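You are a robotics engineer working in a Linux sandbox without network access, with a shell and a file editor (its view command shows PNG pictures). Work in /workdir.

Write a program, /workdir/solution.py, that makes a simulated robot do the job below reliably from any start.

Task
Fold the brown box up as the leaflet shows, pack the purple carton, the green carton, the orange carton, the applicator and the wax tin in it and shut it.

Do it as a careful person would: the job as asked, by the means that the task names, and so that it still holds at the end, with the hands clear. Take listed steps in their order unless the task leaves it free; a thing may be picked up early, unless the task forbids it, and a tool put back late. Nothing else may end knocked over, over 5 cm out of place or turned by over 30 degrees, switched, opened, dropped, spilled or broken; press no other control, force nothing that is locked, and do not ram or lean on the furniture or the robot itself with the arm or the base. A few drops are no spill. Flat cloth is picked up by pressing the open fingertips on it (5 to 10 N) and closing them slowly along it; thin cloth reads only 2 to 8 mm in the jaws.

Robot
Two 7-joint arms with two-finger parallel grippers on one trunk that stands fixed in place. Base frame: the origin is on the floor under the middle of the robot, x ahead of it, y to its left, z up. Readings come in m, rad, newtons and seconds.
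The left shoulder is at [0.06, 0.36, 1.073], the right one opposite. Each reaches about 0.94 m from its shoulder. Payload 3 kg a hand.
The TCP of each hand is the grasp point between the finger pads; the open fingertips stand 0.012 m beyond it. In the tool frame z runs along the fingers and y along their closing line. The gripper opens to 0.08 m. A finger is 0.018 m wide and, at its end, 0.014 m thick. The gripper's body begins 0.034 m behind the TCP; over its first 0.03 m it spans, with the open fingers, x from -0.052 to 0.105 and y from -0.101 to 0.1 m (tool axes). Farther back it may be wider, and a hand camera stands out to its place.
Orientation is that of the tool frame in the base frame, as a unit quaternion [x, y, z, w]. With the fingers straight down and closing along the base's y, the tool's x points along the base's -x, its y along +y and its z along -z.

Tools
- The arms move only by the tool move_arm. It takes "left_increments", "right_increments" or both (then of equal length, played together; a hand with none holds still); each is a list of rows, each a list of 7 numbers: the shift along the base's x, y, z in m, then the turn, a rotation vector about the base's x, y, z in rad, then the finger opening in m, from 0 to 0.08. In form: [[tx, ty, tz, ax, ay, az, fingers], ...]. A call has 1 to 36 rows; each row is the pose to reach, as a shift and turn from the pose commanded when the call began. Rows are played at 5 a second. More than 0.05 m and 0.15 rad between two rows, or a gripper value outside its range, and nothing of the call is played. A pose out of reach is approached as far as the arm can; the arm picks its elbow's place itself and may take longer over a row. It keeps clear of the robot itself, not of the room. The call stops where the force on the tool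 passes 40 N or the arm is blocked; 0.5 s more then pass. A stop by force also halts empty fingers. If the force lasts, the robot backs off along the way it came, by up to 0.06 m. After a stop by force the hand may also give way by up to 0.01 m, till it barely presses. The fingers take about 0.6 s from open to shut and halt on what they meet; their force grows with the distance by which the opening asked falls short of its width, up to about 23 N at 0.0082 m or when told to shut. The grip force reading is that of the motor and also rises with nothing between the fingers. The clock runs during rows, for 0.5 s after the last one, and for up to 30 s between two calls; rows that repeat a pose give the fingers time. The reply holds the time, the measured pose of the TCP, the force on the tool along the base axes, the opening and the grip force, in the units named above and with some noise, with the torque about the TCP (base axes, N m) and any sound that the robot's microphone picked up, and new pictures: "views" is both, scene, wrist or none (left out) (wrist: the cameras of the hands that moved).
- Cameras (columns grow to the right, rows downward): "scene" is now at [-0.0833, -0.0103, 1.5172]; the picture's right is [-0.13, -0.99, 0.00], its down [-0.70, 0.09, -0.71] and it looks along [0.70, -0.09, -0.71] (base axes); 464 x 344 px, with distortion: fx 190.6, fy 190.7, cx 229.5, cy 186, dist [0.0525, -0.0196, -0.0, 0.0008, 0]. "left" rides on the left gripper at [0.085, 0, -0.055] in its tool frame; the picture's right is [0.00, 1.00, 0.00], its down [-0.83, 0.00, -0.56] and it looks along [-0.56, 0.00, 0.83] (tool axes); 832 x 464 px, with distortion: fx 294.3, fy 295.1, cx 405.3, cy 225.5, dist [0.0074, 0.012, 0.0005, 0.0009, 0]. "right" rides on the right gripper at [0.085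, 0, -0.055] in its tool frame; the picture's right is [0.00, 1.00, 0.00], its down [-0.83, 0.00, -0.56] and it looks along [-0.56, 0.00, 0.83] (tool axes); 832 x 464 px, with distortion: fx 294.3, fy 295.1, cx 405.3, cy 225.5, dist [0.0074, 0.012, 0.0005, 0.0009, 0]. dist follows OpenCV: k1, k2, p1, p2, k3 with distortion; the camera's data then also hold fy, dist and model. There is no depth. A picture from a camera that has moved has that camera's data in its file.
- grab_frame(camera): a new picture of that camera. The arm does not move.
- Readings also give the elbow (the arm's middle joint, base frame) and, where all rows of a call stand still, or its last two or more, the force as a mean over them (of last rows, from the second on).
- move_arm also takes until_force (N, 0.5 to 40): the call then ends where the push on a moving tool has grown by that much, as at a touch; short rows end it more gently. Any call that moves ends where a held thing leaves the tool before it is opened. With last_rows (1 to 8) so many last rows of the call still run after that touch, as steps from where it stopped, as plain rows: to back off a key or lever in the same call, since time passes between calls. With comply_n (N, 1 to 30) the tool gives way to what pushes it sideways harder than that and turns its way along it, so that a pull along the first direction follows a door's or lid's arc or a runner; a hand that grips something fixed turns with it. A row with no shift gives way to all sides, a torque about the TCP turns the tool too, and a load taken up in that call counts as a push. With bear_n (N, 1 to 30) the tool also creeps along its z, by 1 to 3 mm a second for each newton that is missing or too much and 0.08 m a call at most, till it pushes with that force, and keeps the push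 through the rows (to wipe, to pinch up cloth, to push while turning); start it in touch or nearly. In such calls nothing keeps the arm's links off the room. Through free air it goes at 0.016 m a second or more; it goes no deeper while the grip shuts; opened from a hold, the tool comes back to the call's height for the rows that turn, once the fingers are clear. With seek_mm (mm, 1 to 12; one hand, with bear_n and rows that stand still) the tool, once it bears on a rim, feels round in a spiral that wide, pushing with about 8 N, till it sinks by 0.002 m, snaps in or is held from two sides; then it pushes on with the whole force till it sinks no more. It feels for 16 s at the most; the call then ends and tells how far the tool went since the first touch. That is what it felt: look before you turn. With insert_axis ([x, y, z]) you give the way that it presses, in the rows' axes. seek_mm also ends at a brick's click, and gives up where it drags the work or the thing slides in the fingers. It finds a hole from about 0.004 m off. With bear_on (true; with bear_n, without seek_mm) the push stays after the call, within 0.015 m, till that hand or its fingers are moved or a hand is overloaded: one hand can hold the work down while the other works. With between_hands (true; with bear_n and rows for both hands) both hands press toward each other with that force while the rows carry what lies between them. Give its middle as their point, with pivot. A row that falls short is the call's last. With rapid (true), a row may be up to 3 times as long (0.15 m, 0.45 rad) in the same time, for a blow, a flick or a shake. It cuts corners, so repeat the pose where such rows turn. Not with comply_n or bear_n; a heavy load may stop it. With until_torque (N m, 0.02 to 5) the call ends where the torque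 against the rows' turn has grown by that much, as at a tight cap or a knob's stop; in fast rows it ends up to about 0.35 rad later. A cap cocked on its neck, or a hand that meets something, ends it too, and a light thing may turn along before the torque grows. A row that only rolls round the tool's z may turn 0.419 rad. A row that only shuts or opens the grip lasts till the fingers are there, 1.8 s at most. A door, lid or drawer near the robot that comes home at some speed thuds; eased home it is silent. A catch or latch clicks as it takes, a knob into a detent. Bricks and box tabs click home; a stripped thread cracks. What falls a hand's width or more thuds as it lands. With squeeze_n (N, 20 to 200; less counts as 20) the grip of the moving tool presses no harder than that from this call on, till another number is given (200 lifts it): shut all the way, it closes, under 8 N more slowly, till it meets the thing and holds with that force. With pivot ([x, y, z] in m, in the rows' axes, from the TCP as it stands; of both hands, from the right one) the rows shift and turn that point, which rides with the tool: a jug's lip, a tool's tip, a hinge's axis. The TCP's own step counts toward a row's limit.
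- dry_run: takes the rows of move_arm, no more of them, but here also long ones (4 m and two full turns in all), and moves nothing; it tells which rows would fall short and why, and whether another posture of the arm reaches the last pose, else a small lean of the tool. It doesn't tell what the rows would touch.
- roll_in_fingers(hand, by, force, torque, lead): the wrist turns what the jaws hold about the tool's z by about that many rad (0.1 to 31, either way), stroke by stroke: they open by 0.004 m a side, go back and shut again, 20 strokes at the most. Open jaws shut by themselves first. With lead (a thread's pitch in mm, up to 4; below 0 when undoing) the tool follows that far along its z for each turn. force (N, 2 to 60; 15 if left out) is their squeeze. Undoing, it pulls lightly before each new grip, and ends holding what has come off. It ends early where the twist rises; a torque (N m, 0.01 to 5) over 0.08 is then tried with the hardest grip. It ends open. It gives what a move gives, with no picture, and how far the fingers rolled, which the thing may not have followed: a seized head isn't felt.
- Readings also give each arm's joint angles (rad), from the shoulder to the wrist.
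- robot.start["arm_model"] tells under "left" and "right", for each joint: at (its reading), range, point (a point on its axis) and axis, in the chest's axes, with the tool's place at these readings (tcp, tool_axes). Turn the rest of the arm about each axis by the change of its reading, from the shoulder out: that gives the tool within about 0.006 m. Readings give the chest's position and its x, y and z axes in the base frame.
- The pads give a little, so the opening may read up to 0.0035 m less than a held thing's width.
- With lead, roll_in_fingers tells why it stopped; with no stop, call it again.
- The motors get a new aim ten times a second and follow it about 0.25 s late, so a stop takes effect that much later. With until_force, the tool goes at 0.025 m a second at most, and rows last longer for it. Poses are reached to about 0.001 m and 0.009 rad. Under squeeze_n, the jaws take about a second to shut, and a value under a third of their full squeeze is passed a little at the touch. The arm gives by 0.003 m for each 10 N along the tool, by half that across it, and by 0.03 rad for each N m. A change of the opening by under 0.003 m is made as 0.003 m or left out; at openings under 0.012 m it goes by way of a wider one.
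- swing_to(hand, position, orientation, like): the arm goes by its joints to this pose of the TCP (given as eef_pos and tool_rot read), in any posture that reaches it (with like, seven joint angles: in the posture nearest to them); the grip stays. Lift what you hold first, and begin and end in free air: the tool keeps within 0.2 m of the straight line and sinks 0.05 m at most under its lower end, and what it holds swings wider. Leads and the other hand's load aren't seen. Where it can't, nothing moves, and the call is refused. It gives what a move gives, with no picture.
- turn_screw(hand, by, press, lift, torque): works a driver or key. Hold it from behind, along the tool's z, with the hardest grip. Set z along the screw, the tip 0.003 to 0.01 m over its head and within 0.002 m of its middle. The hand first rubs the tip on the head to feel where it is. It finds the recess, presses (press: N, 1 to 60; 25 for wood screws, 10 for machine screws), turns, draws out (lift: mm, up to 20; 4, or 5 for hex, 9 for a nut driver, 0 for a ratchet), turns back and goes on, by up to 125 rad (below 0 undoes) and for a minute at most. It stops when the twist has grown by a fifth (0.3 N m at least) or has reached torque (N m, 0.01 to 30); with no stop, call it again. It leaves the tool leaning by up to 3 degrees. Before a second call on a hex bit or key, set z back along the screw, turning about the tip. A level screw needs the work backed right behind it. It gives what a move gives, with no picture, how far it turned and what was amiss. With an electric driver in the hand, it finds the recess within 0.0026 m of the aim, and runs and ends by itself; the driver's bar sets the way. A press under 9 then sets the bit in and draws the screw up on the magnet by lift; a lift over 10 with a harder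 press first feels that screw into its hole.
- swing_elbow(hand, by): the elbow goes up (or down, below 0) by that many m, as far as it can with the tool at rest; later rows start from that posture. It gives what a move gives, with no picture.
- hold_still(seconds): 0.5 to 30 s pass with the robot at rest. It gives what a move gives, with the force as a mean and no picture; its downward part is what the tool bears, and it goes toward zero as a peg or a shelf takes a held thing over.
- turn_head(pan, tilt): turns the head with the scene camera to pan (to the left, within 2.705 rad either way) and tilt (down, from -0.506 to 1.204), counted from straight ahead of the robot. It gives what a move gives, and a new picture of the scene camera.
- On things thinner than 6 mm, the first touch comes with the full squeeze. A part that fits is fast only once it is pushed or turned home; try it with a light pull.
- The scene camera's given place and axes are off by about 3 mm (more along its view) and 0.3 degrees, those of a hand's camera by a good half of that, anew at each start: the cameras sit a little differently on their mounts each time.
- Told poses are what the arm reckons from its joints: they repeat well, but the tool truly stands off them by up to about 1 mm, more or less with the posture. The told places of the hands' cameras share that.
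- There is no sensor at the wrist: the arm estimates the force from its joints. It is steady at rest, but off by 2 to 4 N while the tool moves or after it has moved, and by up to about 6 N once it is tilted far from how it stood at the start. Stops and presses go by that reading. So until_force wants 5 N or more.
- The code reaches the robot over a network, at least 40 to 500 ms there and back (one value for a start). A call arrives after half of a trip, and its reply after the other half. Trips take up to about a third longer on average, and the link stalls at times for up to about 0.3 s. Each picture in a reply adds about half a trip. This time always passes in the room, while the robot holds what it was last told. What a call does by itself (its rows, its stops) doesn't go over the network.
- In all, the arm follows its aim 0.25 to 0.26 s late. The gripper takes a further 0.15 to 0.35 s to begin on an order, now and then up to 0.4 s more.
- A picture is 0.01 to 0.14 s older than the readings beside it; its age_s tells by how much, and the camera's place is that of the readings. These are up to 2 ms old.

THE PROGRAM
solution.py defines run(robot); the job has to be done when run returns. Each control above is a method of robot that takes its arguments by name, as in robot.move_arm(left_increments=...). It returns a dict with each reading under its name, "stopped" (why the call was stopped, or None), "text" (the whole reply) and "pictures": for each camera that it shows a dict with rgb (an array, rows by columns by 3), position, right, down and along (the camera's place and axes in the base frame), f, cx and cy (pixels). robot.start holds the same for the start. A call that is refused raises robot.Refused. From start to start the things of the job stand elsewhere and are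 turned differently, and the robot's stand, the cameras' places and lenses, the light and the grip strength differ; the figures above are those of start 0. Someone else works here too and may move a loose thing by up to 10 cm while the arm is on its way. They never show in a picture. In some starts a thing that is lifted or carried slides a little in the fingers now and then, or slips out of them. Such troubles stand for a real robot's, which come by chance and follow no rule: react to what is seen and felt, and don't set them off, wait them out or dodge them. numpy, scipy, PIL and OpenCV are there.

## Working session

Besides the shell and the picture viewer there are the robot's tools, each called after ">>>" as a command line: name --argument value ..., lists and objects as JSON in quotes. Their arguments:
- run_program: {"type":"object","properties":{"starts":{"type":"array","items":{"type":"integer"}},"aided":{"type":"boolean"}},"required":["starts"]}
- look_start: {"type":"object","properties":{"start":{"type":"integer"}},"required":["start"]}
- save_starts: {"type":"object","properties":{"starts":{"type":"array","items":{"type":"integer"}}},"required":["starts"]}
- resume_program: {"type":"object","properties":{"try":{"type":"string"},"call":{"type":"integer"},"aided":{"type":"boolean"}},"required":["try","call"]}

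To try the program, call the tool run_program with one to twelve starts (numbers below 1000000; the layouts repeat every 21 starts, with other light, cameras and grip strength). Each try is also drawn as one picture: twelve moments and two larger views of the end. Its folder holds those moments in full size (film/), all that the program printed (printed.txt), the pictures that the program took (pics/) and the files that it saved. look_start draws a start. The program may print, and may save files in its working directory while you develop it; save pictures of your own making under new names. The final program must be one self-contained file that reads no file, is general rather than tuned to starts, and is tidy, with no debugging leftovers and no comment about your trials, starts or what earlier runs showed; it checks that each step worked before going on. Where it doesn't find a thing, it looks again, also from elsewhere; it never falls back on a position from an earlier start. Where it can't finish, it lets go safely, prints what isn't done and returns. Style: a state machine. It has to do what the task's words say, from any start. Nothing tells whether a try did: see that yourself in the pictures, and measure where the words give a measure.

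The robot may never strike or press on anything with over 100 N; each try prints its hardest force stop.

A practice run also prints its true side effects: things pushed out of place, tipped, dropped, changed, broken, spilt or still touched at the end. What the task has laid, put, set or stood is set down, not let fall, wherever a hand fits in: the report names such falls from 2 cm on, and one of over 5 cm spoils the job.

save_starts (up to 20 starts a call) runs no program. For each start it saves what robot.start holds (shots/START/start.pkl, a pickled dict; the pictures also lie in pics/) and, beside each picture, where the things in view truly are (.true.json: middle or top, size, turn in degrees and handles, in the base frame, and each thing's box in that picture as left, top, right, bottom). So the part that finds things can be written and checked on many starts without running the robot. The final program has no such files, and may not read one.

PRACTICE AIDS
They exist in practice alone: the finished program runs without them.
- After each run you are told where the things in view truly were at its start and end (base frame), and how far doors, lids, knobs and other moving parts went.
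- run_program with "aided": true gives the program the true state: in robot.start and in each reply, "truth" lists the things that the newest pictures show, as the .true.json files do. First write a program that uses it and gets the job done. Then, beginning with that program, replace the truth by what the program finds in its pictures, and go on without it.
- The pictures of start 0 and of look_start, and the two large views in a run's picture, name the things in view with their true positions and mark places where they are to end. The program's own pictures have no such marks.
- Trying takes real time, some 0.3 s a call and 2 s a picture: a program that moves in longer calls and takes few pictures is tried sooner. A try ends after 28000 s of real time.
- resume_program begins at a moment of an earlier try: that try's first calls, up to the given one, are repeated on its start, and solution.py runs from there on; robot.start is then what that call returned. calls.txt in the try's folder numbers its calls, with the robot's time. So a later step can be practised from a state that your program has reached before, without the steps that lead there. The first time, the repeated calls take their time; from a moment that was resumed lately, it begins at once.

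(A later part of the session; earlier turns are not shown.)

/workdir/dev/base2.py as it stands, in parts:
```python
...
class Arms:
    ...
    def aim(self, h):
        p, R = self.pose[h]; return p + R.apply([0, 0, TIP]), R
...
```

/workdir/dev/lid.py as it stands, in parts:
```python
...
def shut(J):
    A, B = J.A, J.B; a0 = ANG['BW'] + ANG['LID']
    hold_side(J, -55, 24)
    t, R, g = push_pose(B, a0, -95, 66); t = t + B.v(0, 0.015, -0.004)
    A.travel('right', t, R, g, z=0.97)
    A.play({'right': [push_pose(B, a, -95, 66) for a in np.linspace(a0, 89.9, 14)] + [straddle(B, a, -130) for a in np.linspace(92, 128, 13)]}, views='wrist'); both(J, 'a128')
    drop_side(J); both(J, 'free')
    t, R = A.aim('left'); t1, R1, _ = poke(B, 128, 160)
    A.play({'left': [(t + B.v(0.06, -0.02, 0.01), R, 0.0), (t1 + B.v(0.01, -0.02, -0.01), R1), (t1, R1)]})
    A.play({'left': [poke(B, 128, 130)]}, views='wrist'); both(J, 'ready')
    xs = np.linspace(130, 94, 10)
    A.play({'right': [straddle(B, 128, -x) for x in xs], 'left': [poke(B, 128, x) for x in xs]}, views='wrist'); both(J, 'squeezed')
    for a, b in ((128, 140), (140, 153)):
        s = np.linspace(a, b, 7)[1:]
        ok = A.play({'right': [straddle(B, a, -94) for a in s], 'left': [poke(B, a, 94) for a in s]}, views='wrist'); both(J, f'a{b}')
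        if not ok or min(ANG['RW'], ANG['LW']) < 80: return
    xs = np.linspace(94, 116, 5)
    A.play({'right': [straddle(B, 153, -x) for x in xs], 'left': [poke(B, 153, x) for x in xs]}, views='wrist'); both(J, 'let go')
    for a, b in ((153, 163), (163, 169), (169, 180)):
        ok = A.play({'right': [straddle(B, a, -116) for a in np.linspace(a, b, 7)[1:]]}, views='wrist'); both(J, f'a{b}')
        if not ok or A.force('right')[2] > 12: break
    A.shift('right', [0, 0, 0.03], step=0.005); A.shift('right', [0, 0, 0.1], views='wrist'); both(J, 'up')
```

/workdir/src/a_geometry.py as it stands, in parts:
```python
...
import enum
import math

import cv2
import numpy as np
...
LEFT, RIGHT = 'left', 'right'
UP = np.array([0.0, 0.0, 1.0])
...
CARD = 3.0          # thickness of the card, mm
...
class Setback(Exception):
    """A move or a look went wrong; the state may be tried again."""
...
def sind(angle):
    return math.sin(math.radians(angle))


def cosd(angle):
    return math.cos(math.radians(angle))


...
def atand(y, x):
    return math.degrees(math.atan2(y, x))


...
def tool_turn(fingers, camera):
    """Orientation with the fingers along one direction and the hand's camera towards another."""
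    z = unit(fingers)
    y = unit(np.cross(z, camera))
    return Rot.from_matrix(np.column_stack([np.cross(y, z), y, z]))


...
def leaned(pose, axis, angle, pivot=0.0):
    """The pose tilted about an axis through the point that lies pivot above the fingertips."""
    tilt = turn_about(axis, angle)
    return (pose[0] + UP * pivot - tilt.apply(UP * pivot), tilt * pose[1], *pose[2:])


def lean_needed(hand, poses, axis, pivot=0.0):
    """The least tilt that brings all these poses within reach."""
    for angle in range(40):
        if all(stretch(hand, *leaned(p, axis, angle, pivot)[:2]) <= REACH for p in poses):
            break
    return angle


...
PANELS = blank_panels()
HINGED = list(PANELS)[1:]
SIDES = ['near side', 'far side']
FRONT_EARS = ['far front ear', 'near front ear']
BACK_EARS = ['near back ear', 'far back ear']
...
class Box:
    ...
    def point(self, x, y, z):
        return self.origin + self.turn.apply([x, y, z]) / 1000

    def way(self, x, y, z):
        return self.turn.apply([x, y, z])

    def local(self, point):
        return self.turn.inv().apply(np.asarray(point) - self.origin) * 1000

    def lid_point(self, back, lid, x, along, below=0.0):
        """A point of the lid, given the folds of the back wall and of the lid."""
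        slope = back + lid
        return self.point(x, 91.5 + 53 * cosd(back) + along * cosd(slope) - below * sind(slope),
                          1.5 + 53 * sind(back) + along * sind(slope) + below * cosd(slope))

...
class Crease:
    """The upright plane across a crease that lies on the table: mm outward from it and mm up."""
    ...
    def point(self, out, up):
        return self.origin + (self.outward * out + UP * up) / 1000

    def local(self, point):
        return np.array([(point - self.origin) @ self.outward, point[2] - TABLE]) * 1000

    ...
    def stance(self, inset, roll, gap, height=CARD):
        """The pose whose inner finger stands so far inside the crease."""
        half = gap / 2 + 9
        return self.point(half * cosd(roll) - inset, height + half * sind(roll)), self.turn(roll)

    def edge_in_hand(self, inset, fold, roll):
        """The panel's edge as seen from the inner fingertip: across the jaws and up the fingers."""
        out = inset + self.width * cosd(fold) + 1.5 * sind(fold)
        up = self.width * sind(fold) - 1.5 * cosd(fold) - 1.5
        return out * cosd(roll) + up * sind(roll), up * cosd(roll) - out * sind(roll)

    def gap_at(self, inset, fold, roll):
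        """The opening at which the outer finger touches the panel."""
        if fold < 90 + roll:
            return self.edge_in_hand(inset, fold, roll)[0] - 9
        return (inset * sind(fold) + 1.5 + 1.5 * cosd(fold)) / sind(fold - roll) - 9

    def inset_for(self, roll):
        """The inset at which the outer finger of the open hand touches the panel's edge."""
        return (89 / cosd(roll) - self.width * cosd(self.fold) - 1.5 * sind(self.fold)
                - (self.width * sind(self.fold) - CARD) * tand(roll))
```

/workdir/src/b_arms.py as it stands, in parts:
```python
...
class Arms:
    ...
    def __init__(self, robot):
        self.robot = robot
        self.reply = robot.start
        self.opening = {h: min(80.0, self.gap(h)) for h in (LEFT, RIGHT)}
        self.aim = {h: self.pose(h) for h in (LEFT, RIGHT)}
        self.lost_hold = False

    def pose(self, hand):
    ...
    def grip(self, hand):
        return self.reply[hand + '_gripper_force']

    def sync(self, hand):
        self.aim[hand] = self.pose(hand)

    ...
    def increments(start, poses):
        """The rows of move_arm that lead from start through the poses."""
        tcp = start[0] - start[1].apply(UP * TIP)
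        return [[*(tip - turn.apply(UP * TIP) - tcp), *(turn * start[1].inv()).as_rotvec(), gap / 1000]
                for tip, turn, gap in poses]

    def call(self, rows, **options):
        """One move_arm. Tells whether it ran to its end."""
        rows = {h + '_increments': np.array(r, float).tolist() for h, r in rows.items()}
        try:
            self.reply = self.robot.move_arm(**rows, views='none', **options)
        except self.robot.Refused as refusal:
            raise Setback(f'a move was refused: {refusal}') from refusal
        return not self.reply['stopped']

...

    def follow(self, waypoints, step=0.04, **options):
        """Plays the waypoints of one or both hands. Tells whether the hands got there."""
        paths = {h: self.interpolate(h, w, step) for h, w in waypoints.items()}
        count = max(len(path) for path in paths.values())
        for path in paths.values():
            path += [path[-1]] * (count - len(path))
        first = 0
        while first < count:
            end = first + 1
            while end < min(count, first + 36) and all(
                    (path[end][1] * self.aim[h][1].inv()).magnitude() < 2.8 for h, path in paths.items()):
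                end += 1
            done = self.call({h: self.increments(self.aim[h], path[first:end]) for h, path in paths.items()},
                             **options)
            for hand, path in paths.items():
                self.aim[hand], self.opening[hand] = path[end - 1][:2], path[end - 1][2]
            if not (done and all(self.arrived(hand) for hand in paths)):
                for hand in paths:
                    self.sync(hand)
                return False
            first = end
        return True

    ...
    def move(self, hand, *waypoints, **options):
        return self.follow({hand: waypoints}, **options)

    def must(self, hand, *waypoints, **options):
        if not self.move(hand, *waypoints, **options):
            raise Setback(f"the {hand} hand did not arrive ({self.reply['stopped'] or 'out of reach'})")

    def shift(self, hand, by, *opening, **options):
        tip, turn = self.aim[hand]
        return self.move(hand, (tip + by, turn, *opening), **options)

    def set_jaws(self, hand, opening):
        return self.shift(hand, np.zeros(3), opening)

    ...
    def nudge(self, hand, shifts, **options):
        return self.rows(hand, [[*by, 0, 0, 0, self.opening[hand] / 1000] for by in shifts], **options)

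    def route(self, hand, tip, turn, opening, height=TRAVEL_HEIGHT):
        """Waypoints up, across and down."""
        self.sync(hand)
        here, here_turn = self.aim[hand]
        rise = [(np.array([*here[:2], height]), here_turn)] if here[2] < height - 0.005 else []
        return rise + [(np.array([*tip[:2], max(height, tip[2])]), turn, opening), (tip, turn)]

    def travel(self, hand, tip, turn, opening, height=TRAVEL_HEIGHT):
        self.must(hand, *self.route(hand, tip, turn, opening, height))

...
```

```bash
cd /workdir
python3 - <<'EOF'
p='/workdir/src/b_arms.py'
s=open(p).read()
s=s.replace("""        self.lost_hold = False
""","")
s=s.replace('''    def follow(self, waypoints, step=0.04, **options):
        """Plays the waypoints of one or both hands. Tells whether the hands got there."""
''','''    def follow(self, waypoints, step=0.04, laden=False, **options):
        """Plays the waypoints of one or both hands. Tells whether the hands got there.

        Card that slips off a finger stops a call too; only a laden hand stays stopped then.
        """
''')
s=s.replace('''                             **options)
            for hand, path in paths.items():
''','''                             **options)
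            if not done and not laden and 'held thing' in self.reply['stopped']:
                first = min(end - 1, first + int(re.search(r'row (\\d+)', self.reply['stopped'])[1]) - 1)
                for hand in paths:
                    self.sync(hand)
                continue
            for hand, path in paths.items():
''')
open(p,'w').write(s)
p='/workdir/src/a_geometry.py'
s=open(p).read()
s=s.replace("import math\n","import math\nimport re\n")
open(p,'w').write(s)
EOF
cat > src/d_hands.py <<'EOF'


# ---------------------------------------------------------------------------- folding moves

def widest_roll(gap):
    """The roll at which the palm of a hand standing on its inner finger nears the table."""
    overhang = 94 - gap / 2
    return math.degrees(math.acos(4 / math.hypot(46, overhang))) - atand(overhang, 46)


def plan_bend(crease, most, overhang):
    """The inset and the (roll, gap, opening asked) rows that bend a panel by rolling and closing."""
    fold = crease.fold
    for roll in np.arange(-20 if overhang else -1 if fold < 9 else 0.5, 26):
        inset = crease.inset_for(roll)
        hooked = crease.edge_in_hand(inset, fold, roll)[1]
        if hooked < 23:
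            break
    asked = 76.9 if overhang or fold >= 22 else 74 if fold < 9 else 75.4
    gap, rows = 80, [(roll, 79, asked)] * 3
    while roll + 2.5 < widest_roll(gap) - 1 and fold < most:
        roll += 2.5
        while crease.edge_in_hand(inset, fold, roll)[1] < hooked and fold < 90 + roll:
            fold += 0.25
        gap = crease.gap_at(inset, fold, roll)
        asked = gap - 3 if gap <= asked - 0.05 else asked
        rows.append((roll, gap - 1, asked))
    if hooked > 18:
        while fold < min(most, 104 + roll) and gap > 17:
            gap -= 3.05
            roll = min(roll, widest_roll(gap - 2))
            while crease.gap_at(inset, fold, roll) > gap and fold < most:
                fold += 0.25
            rows.append((roll, gap - 1, gap - 3))
        rows += plan_tip_push(inset, fold, most, roll, gap, rows[-1][2], 5)
    return inset, rows[0][0], rows


def plan_overfold(crease, most):
    """The same for a standing panel that is to be pushed over and down."""
    for first_roll in range(24, 0, -1):
        inset = crease.inset_for(first_roll)
        if crease.edge_in_hand(inset, crease.fold, first_roll)[1] > 20:
            break
    fold, roll, gap, rows = crease.fold, first_roll, 80, []
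    while fold < 90 + roll:
        gap -= 3.05
        roll = min(roll + 2, widest_roll(gap - 2) - 1)
        while crease.gap_at(inset, fold, roll) > gap and fold < most:
            fold += 0.25
        rows.append((roll, gap - 1, gap - 2))
    return inset, first_roll, rows + plan_tip_push(inset, fold, most, roll, gap, gap - 2, 4)


def plan_tip_push(inset, fold, most, roll, gap, asked, step):
    """Rows in which the outer fingertip follows one spot of the panel over the crease."""
    radius, rows = (gap + 9) * sind(roll) / sind(fold), []
    while fold < most:
        fold = min(most, fold + step)
        out = inset + radius * cosd(fold) + 1.5 * sind(fold)
        up = radius * sind(fold) - 1.5 * cosd(fold) - 1.5
        gap = math.hypot(out, up) - 9
        asked = gap - 2 if gap <= asked - 1.05 else asked
        rows.append((atand(up, out), gap, asked))
    return rows


class Hands:
    """The moves that fold the box. Each starts and ends with the fingers clear of the card."""

    SINK = 0.45     # mm that an arm's aim must sink for each newton of push
    SWAY = 0.1      # mm that a pressing fingertip strays forward for each newton

    def __init__(self, arms):
        self.arms = arms

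    # ---- one finger holds the sheet down, the other folds the panel beyond the crease

    def roll_of(self, crease):
        return math.degrees(math.asin(self.arms.pose(RIGHT)[1].apply(UP) @ crease.outward))

    def height_of(self, crease, across):
        """The height of the point that lies across mm outward of the right fingertips' middle."""
        return crease.local(self.arms.tip(RIGHT))[1] + across * sind(self.roll_of(crease))

    def press_down(self, crease, roll, gap, height, force, extra_roll):
        """Sinks the inner finger onto the sheet until it pushes with about that force."""
        shares = np.minimum(1, np.arange(1, 9) / 7)
        extra_roll += 0.07 * force - 0.5 * crease.outward[0]
        bottom = CARD - self.SINK * force
        poses = [(*crease.stance(s, roll + s * extra_roll, gap, height + s * (bottom - height)), gap) for s in shares]
        rows = np.array(self.arms.increments(crease.stance(0, roll, gap, height), poses))
        rows[:, 0] -= self.SWAY * force * shares / 1000
        return self.arms.rows(RIGHT, rows)

    def pry(self, crease):
        """Cracks a flat crease: the outer finger pinches the panel's edge and rolls it up."""
        arms, inset, force = self.arms, 9, 19
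        gap = crease.width + inset - 9
        roll = -math.degrees(3.9 / (gap + 9))
        arms.travel(RIGHT, *crease.stance(inset + 16, roll, gap, 14), gap)
        arms.move(RIGHT, crease.stance(inset + 16, roll, gap, 2), step=0.001, until_force=5)
        table = self.height_of(crease, gap / 2 + 9) - CARD
        arms.must(RIGHT, crease.stance(inset + 16, roll, gap, table + 10), crease.stance(inset - 5, roll, gap, table + 10),
                  crease.stance(inset - 5, roll, gap, table + 5.6), step=0.006)
        arms.move(RIGHT, crease.stance(inset + 2, roll, gap, table + 5.1), step=0.002)
        if self.press_down(crease, roll, gap, CARD + 1.2, force, 0.6) and self.level(crease, gap, table, force):
            asked = gap
            for squeeze in (4.8, 3.1, 3.1):
                asked -= squeeze
                if not arms.rows(RIGHT, [[*(-0.0005 * crease.outward), 0, 0, 0, asked / 1000]] * 3) or arms.grip(RIGHT) > 6:
                    break
            gap = arms.gap(RIGHT)
            poses = [(*crease.stance(r * inset / 520, r, gap - min(3, r / 10) * inset / 26), asked)
                     for r in np.linspace(1.25, widest_roll(gap) + 3.5, 14)]
            if not arms.reply['stopped']:
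                arms.rows(RIGHT, arms.increments(crease.stance(0, 0, gap), poses))
        self.step_off(crease)

    def level(self, crease, gap, table, force):
        """Trims roll and push until the outer finger just grazes the table."""
        for _ in range(3):
            roll, lack = self.roll_of(crease), force - self.arms.force(RIGHT)[2]
            high = self.height_of(crease, gap / 2) - table - 0.1
            if abs(high) < 0.2 and abs(lack) < 4:
                break
            poses = [(*crease.stance(0, roll - s * math.degrees(high / (gap + 9)), gap, CARD - 0.4 * lack * s), gap)
                     for s in (0.33, 0.67, 1)]
            if not self.arms.rows(RIGHT, self.arms.increments(crease.stance(0, roll, gap), poses)):
                return False
        return True

    def bend(self, crease, most, overhang=False):
        """Bends a panel whose edge is off the table, up to the given fold."""
        self.stroke(crease, *plan_bend(crease, most, overhang), force=20)

    def overfold(self, crease, most):
        """Folds a standing panel nearly flat onto the sheet, so that it stays upright."""
        self.stroke(crease, *plan_overfold(crease, most), force=18)

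    def stroke(self, crease, inset, roll, rows, force):
        arms = self.arms
        tip, turn = crease.stance(inset - 4, roll, 80, 4.8)
        arms.must(RIGHT, *arms.route(RIGHT, tip - turn.apply(UP * 0.035), turn, 80), (tip - turn.apply(UP * 0.006), turn))
        arms.move(RIGHT, (tip, turn), crease.stance(inset + 1.5, roll, 80, 4.8), step=0.002)
        going = self.press_down(crease, roll, 80, self.height_of(crease, -49), force, 0)
        for _ in range(2):
            lack = force - arms.force(RIGHT)[2]
            if going and abs(lack) >= 3:
                going = arms.nudge(RIGHT, [-UP * 0.0004 * lack * s for s in (0.33, 0.67, 1)])
        start = crease.stance(0, roll, 80)
        while rows and going:
            poses = [(*crease.stance(0, r, gap), asked) for r, gap, asked in rows[:36]]
            going = arms.rows(RIGHT, arms.increments(start, poses))
            start, rows = poses[-1], rows[36:]
        self.step_off(crease)

    def step_off(self, crease):
        """Takes the weight off the inner finger, opens outward and withdraws."""
        arms = self.arms
        rise = min(0.011, 0.003 + 0.0004 * max(arms.force(RIGHT)[2], 0))
        free = arms.tip(RIGHT)[2] + 0.003
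        for _ in range(3):
            if arms.nudge(RIGHT, [UP * rise / 2, UP * rise]) or arms.tip(RIGHT)[2] > free:
                break
        tip, turn = arms.pose(RIGHT)
        across, gap = turn.apply([0, 1, 0]), arms.gap(RIGHT)
        across *= np.sign(across @ crease.outward)
        path = [(tip + across * (g - gap) / 2000, turn, g) for g in np.linspace(gap, 80, 2 + int((80 - gap) / 10))[1:]]
        back = path[-1][0] - turn.apply(UP * 0.03)
        away = [(back, turn, 80), (back + UP * 0.05, crease.turn(0))]
        if not arms.move(RIGHT, *path, *away):
            arms.must(RIGHT, path[-1], *away)

    def carry(self, box, goal):
        """Slides the box to the goal by its near side wall."""
        arms, fold = self.arms, box.folds['near side']

        def grip_at(place, radius):
            crease = Crease(place, 'near side')
            return crease.point(radius * cosd(fold), 1.5 + radius * sind(fold)), crease.turn(fold - 90)

        arms.travel(RIGHT, *grip_at(box, 75), 30)
        arms.must(RIGHT, grip_at(box, 33), step=0.015)
        arms.set_jaws(RIGHT, 0)
        arms.move(RIGHT, grip_at(goal, 33), step=0.012)
        arms.set_jaws(RIGHT, 30)
        arms.must(RIGHT, grip_at(goal, 80), step=0.02)

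    # ---- one hand keeps the box still

    def press_sheet(self, hand, box, x, y, camera, opening):
        """Presses the flat sheet on the table with both fingertips, and keeps pressing."""
        arms, force, turn = self.arms, 18, tool_turn(-UP, box.way(*camera, 0))
        arms.travel(hand, box.point(x, y, 12), turn, opening)
        arms.must(hand, (box.point(x, y, 4.5), turn), step=0.003)
        push = np.array([-self.SWAY * force, 0, -1.5 - 0.42 * force]) / 1000
        arms.nudge(hand, [push * s for s in np.linspace(0.125, 1, 8)])
        self.keep_pressing(hand, force)

    def press_back_ears(self, box):
        """The right palm bears on the back ears, which keeps the sides upright and the box still."""
        turn = tool_turn(-UP, box.way(0, 1, 0))
        self.arms.travel(RIGHT, box.point(0, 117, 18), turn, 30)
        self.arms.move(RIGHT, (box.point(0, 117, 0), turn), step=0.002)
        self.keep_pressing(RIGHT, 16)

    def keep_pressing(self, hand, force):
        if not self.arms.nudge(hand, [np.zeros(3)] * 4, bear_n=force, bear_on=True):
            raise Setback(f'the {hand} hand could not hold the box down')

    def stop_pressing(self, hand):
        self.arms.nudge(hand, [UP * z for z in (0.005, 0.012, 0.04, 0.08)])

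    def grip_near_side(self, box, y, pitch):
        arms, turn = self.arms, tool_turn(box.way(0, sind(pitch), -cosd(pitch)), box.way(0, -1, 0))
        tip = box.point(101.5, y, 8 + pitch)
        arms.travel(LEFT, tip - turn.apply(UP * 0.05), turn, 30)
        arms.must(LEFT, (tip, turn), step=0.02)
        arms.set_jaws(LEFT, 0)
        arms.shift(LEFT, -UP * 0.0015)

    def release_near_side(self):
        tip, turn = self.arms.aim[LEFT]
        self.arms.must(LEFT, *[(tip + UP * 0.0015, turn, 30)] * 3, (tip - turn.apply(UP * 0.05), turn), step=0.02)

    # ---- the ears

    def sweep_ear(self, hand, box, ear, most):
        """The outer finger folds the ear in while the inner one keeps the side wall from tipping."""
        arms, (sx, sy) = self.arms, np.sign(PANELS[ear].hinge)
        side, camera = box.folds[PANELS[ear].parent], -1 if ear == 'far front ear' else 1

        def pose(x, y, swing):
            turn = tool_turn(-UP, box.way(camera * cosd(swing), -camera * sx * sy * sind(swing), 0))
            upright, axis = (box.point(sx * x, sy * y, 16), turn), box.way(0, 1, 0)
            return leaned(upright, axis, lean_needed(hand, [upright], axis, 0.028), 0.028)

        def backed(swing):
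            return pose(85 + 8 * min(1, (42 - swing) / 25) + 47 * sind(swing), 38 + 47 * cosd(swing), swing)

        def pushing(fold, clear=0.0):
            off = 9 * abs(cosd(fold)) + 7 * abs(sind(fold)) + 1.5 + clear
            x = 101.5 + 20 * cosd(side + 6 * cosd(fold)) - 42 * sind(fold) + off * cosd(fold)
            return pose(x, 41.5 + 42 * cosd(fold) + off * sind(fold), 0)

        arms.travel(hand, *backed(42), 80, height=0.85)
        arms.move(hand, *map(backed, np.linspace(42, -8, 14)), *map(pushing, np.linspace(52, most, 13)))
        rest = 0.6 * (most - 14) - 8
        tip, turn = pushing(rest, 4)
        arms.must(hand, *map(pushing, np.linspace(most - 15, rest, 4)), (tip, turn), (tip + UP * 0.09, turn))

    def tuck_ear(self, box, ear):
        """Closed fingers fold a back ear on, until it stays out of the back wall's way."""
        sx, turn = np.sign(PANELS[ear].hinge[0]), tool_turn(-UP, box.way(0, 1, 0))

        def pushing(fold, z=30):
            off = 14 * abs(cosd(fold)) + 9 * abs(sind(fold)) + 1.5
            x, y = 101.5 - 38 * sind(fold) + off * cosd(fold), 88.5 + 38 * cosd(fold) + off * sind(fold)
            return box.point(sx * x, y, z), turn

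        start = box.folds[ear] - 18
        self.arms.travel(RIGHT, *pushing(start), 0, height=0.84)
        self.arms.move(RIGHT, *map(pushing, np.linspace(start, 160, 18)))
        self.arms.must(RIGHT, *map(pushing, np.linspace(148, 76, 6)), pushing(76, 85))

    # ---- the front wall

    FRONT_X = 45    # where along the front wall the left hand works

    def pull_front(self, box):
        """Cracks the front wall's crease by pulling at the standing inner wall."""
        arms, crease = self.arms, Crease(box, 'front', self.FRONT_X)
        slope = sum(box.folds[name] for name in ('front', 'ridge', 'inner'))

        def grip_at(fold, slope, along=39):
            return (crease.point(53 * cosd(fold) + along * cosd(slope), 1.5 + 53 * sind(fold) + along * sind(slope)),
                    crease.turn(slope - 90))

        pull = [grip_at(f, np.interp(f, [crease.fold, max(50, crease.fold + 10)], [slope, 100]))
                for f in np.linspace(crease.fold, 80, 20)]
        pull += [grip_at(f, 68 + 0.4 * f) for f in np.linspace(70, 42, 4)]
        path = [grip_at(crease.fold, slope, 85), *pull, grip_at(42, 84.8, 85)]
        lean = lean_needed(LEFT, path, box.way(0, 1, 0))
        above, *pull, away = (leaned(pose, box.way(0, 1, 0), lean) for pose in path)
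        arms.travel(LEFT, *above, 40, height=0.88)
        arms.must(LEFT, pull[0], step=0.02)
        arms.set_jaws(LEFT, 0)
        arms.move(LEFT, *pull[1:])
        arms.must(LEFT, *[(*arms.aim[LEFT], 40)] * 3, away)

    def roll_front(self, box):
        """Stands the front wall up, rolls the inner wall over the ears and pinches its tabs home."""
        arms, crease, axis = self.arms, Crease(box, 'front', self.FRONT_X), box.way(0, 1, 0)
        slope = sum(box.folds[name] for name in ('front', 'ridge', 'inner'))

        def inner_at(out, up, roll, gap):
            return crease.point(out + gap / 2 * cosd(roll), up + gap / 2 * sind(roll)), crease.turn(roll), gap

        def outer_at(roll, gap, asked):
            return crease.point(2 - gap / 2 * cosd(roll), 14 - gap / 2 * sind(roll)), crease.turn(roll), asked

        def pushing(fold, slope, roll, gap):
            back = 14 * np.clip((190 + roll - slope) / 20, 0, 1)
            return inner_at(53 * cosd(fold) + 34 * cosd(slope) + 1.5 * sind(slope) + back * cosd(roll),
                            1.5 + 53 * sind(fold) + 34 * sind(slope) - 1.5 * cosd(slope) + back * sind(roll), roll, gap)

        over = [pushing(crease.fold + (85 - crease.fold) * s, slope + (125 - slope) * s, -22 - 20 * s, 50)
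                for s in np.linspace(0, 1, 8)]
        over += [pushing(86, 140, -42, 56), pushing(88, 155, -42, 52)]
        over += [inner_at(*p) for p in ((-34, 62, -40, 48), (-36, 54, -36, 46), (-35, 46, -28, 41), (-31, 36, -15, 34),
                                        (-25, 29, -5, 27), (-19, 25, 0, 21))]
        wide, pinched, wrung, upright = outer_at(8, 24, 24), outer_at(8, 15, 0), outer_at(-14, 12, 0), outer_at(0, 12, 0)
        lean = lean_needed(LEFT, [*over, wide, pinched, wrung], axis, 0.04)
        *over, wide, pinched, wrung, upright = (leaned(p, axis, lean, 0.04) for p in (*over, wide, pinched, wrung, upright))
        arms.travel(LEFT, over[0][0] + crease.outward * 0.012, *over[0][1:], height=0.89)
        rolled = arms.move(LEFT, *over, step=0.005)
        self.stop_pressing(RIGHT)
        pinches = 0
        for _ in range(7 if rolled else 0):
            arms.move(LEFT, wide, step=0.003)
            arms.move(LEFT, pinched, step=0.003)
            arms.move(LEFT, wrung, step=0.001)
            pinches += arms.gap(LEFT) < 10
            if pinches == 2:
                break
        if rolled:
            arms.move(LEFT, upright, step=0.003)
        arms.set_jaws(LEFT, 40)
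        arms.shift(LEFT, -arms.aim[LEFT][1].apply(UP * 0.08))

    def press_ridge(self, box):
        """Presses the tabs to the bottom of their slots. Gives the ridge's height, mm."""
        turn = tool_turn(-UP, box.way(1, 0, 0))
        self.arms.travel(RIGHT, box.point(0, -76, 66), turn, 0)
        self.arms.move(RIGHT, (box.point(0, -76, 45), turn), step=0.001)
        height = box.local(self.arms.tip(RIGHT))[2]
        self.arms.must(RIGHT, (box.point(0, -76, 90), turn), step=0.01)
        return height

    # ---- the back wall and the lid

    def lift_lid(self, box):
        """Cracks the back wall's crease by lifting the lid at its flap."""
        arms, flap = self.arms, box.folds['flap']

        def grip_at(fold, along=20):
            slope = fold + flap
            return (box.lid_point(fold, 0, -35, 172.5 + along * cosd(flap), along * sind(flap)),
                    tool_turn(box.way(0, -cosd(slope), -sind(slope)), box.way(-1, 0, 0)))

        arms.travel(RIGHT, *grip_at(box.folds['back'], 70), 30)
        arms.must(RIGHT, grip_at(box.folds['back']), step=0.02)
        arms.set_jaws(RIGHT, 0)
        arms.move(RIGHT, *map(grip_at, np.linspace(box.folds['back'], 60, 20)[1:]))
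        arms.move(RIGHT, *map(grip_at, np.linspace(52, 16, 6)))
        arms.must(RIGHT, *[(*arms.aim[RIGHT], 30)] * 3, grip_at(16, 70))

    @staticmethod
    def behind_lid(box, slope, x, gap):
        """Fingers that push the lid up from behind."""
        pitch = np.clip((75 - slope) * 0.35, 0, 18)
        turn = tool_turn(box.way(0, -sind(pitch), -cosd(pitch)), box.way(0, 1, 0))
        if slope < 90:
            return box.lid_point(slope, 0, x, 174, -1.5) + turn.apply([0.009, 0, 0.014]), turn, gap
        return box.lid_point(90, slope - 90, x, 160, -1.5) + turn.apply([0.009, 0, 0]), turn, gap

    def get_behind_lid(self, box, x, gap):
        slope = box.folds['back'] + box.folds['lid']
        tip, turn, _ = self.behind_lid(box, slope, x, gap)
        self.arms.travel(RIGHT, tip + box.way(0, 0.015, -0.004), turn, gap, height=max(0.95, tip[2] + 0.06))
        return slope

    def raise_back(self, box):
        """Pushes the back wall upright once; the lid then rests high enough to be shut later."""
        slope = self.get_behind_lid(box, 0, 60)
        self.arms.move(RIGHT, *(self.behind_lid(box, s, 0, 60) for s in np.linspace(slope, 100, 26)))
        tip, turn, _ = self.behind_lid(box, 42, 0, 60)
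        tip += box.way(0, 0.015, 0)
        self.arms.must(RIGHT, *(self.behind_lid(box, s, 0, 60) for s in np.linspace(100, 42, 10)),
                       (tip, turn), (tip + UP * 0.09, turn))

    @staticmethod
    def astride_lid(box, slope, x):
        """The right hand with one fingertip on the lid and the other's corner at x, by the far wing."""
        gap, gape = 66, 180 - slope
        dy = min(31.5 / max(sind(gape), 0.01), gap * cosd(20)) * np.clip((slope - 92) / 28, 0, 1)
        dx = math.sqrt(gap ** 2 - dy ** 2)
        along = np.interp(slope, [90, 120], [160, 150 - dy * cosd(gape)])
        flank = np.array([dy, -dx, 0]) / gap
        middle = np.array([-dx, -dy, 0]) / 2 - 9 * flank
        return (box.lid_point(90, slope - 90, x + dx, along, -1.5) + box.way(*middle) / 1000,
                tool_turn(-UP, box.way(*-flank)), gap)

    @staticmethod
    def beside_wing(box, slope, x):
        """The slanted left fingers with their tips' edge at x, by the near wing."""
        turn = tool_turn(box.way(-sind(55), 0, -cosd(55)), UP)
        return box.lid_point(90, slope - 90, x, 145, 28) - turn.apply([0.009, 0, 0]), turn, 0

    def shut_lid(self, box):
        """Swings the lid over, squeezes both wings in between the sides and pushes the lid home."""
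        arms = self.arms

        def both(slopes, xs):
            steps = list(np.broadcast(slopes, xs))
            return arms.follow({RIGHT: [self.astride_lid(box, s, -x) for s, x in steps],
                                LEFT: [self.beside_wing(box, s, x) for s, x in steps]})

        self.grip_near_side(box, -55, 24)
        slope = self.get_behind_lid(box, -95, 66)
        arms.must(RIGHT, *(self.behind_lid(box, s, -95, 66) for s in np.linspace(slope, 89.9, 14)),
                  *(self.astride_lid(box, s, -130) for s in np.linspace(92, 128, 13)))
        self.release_near_side()
        tip, turn = arms.aim[LEFT]
        beside, slanted, _ = self.beside_wing(box, 128, 160)
        arms.must(LEFT, (tip + box.way(0.06, -0.02, 0.01), turn, 0), (beside + box.way(0.01, -0.02, -0.01), slanted),
                  (beside, slanted), self.beside_wing(box, 128, 130))
        self.note('ready')
        both(128, np.linspace(130, 94, 10))
        self.note('squeezed')
        both(np.linspace(130, 153, 12), 94)
        self.note('down')
        both(153, np.linspace(94, 116, 5))
        self.note('let go')
        for slopes in np.linspace(154.5, 180, 18).reshape(3, 6):
            if not arms.move(RIGHT, *(self.astride_lid(box, s, -116) for s in slopes)) or arms.force(RIGHT)[2] > 12:
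                break
        self.note('home')
        arms.shift(RIGHT, UP * 0.03, step=0.005)
        arms.shift(LEFT, box.way(0.05, 0, 0.03))
        arms.shift(RIGHT, UP * 0.1)

    def note(self, tag):
        pass
EOF
```

```text
(no output)
```

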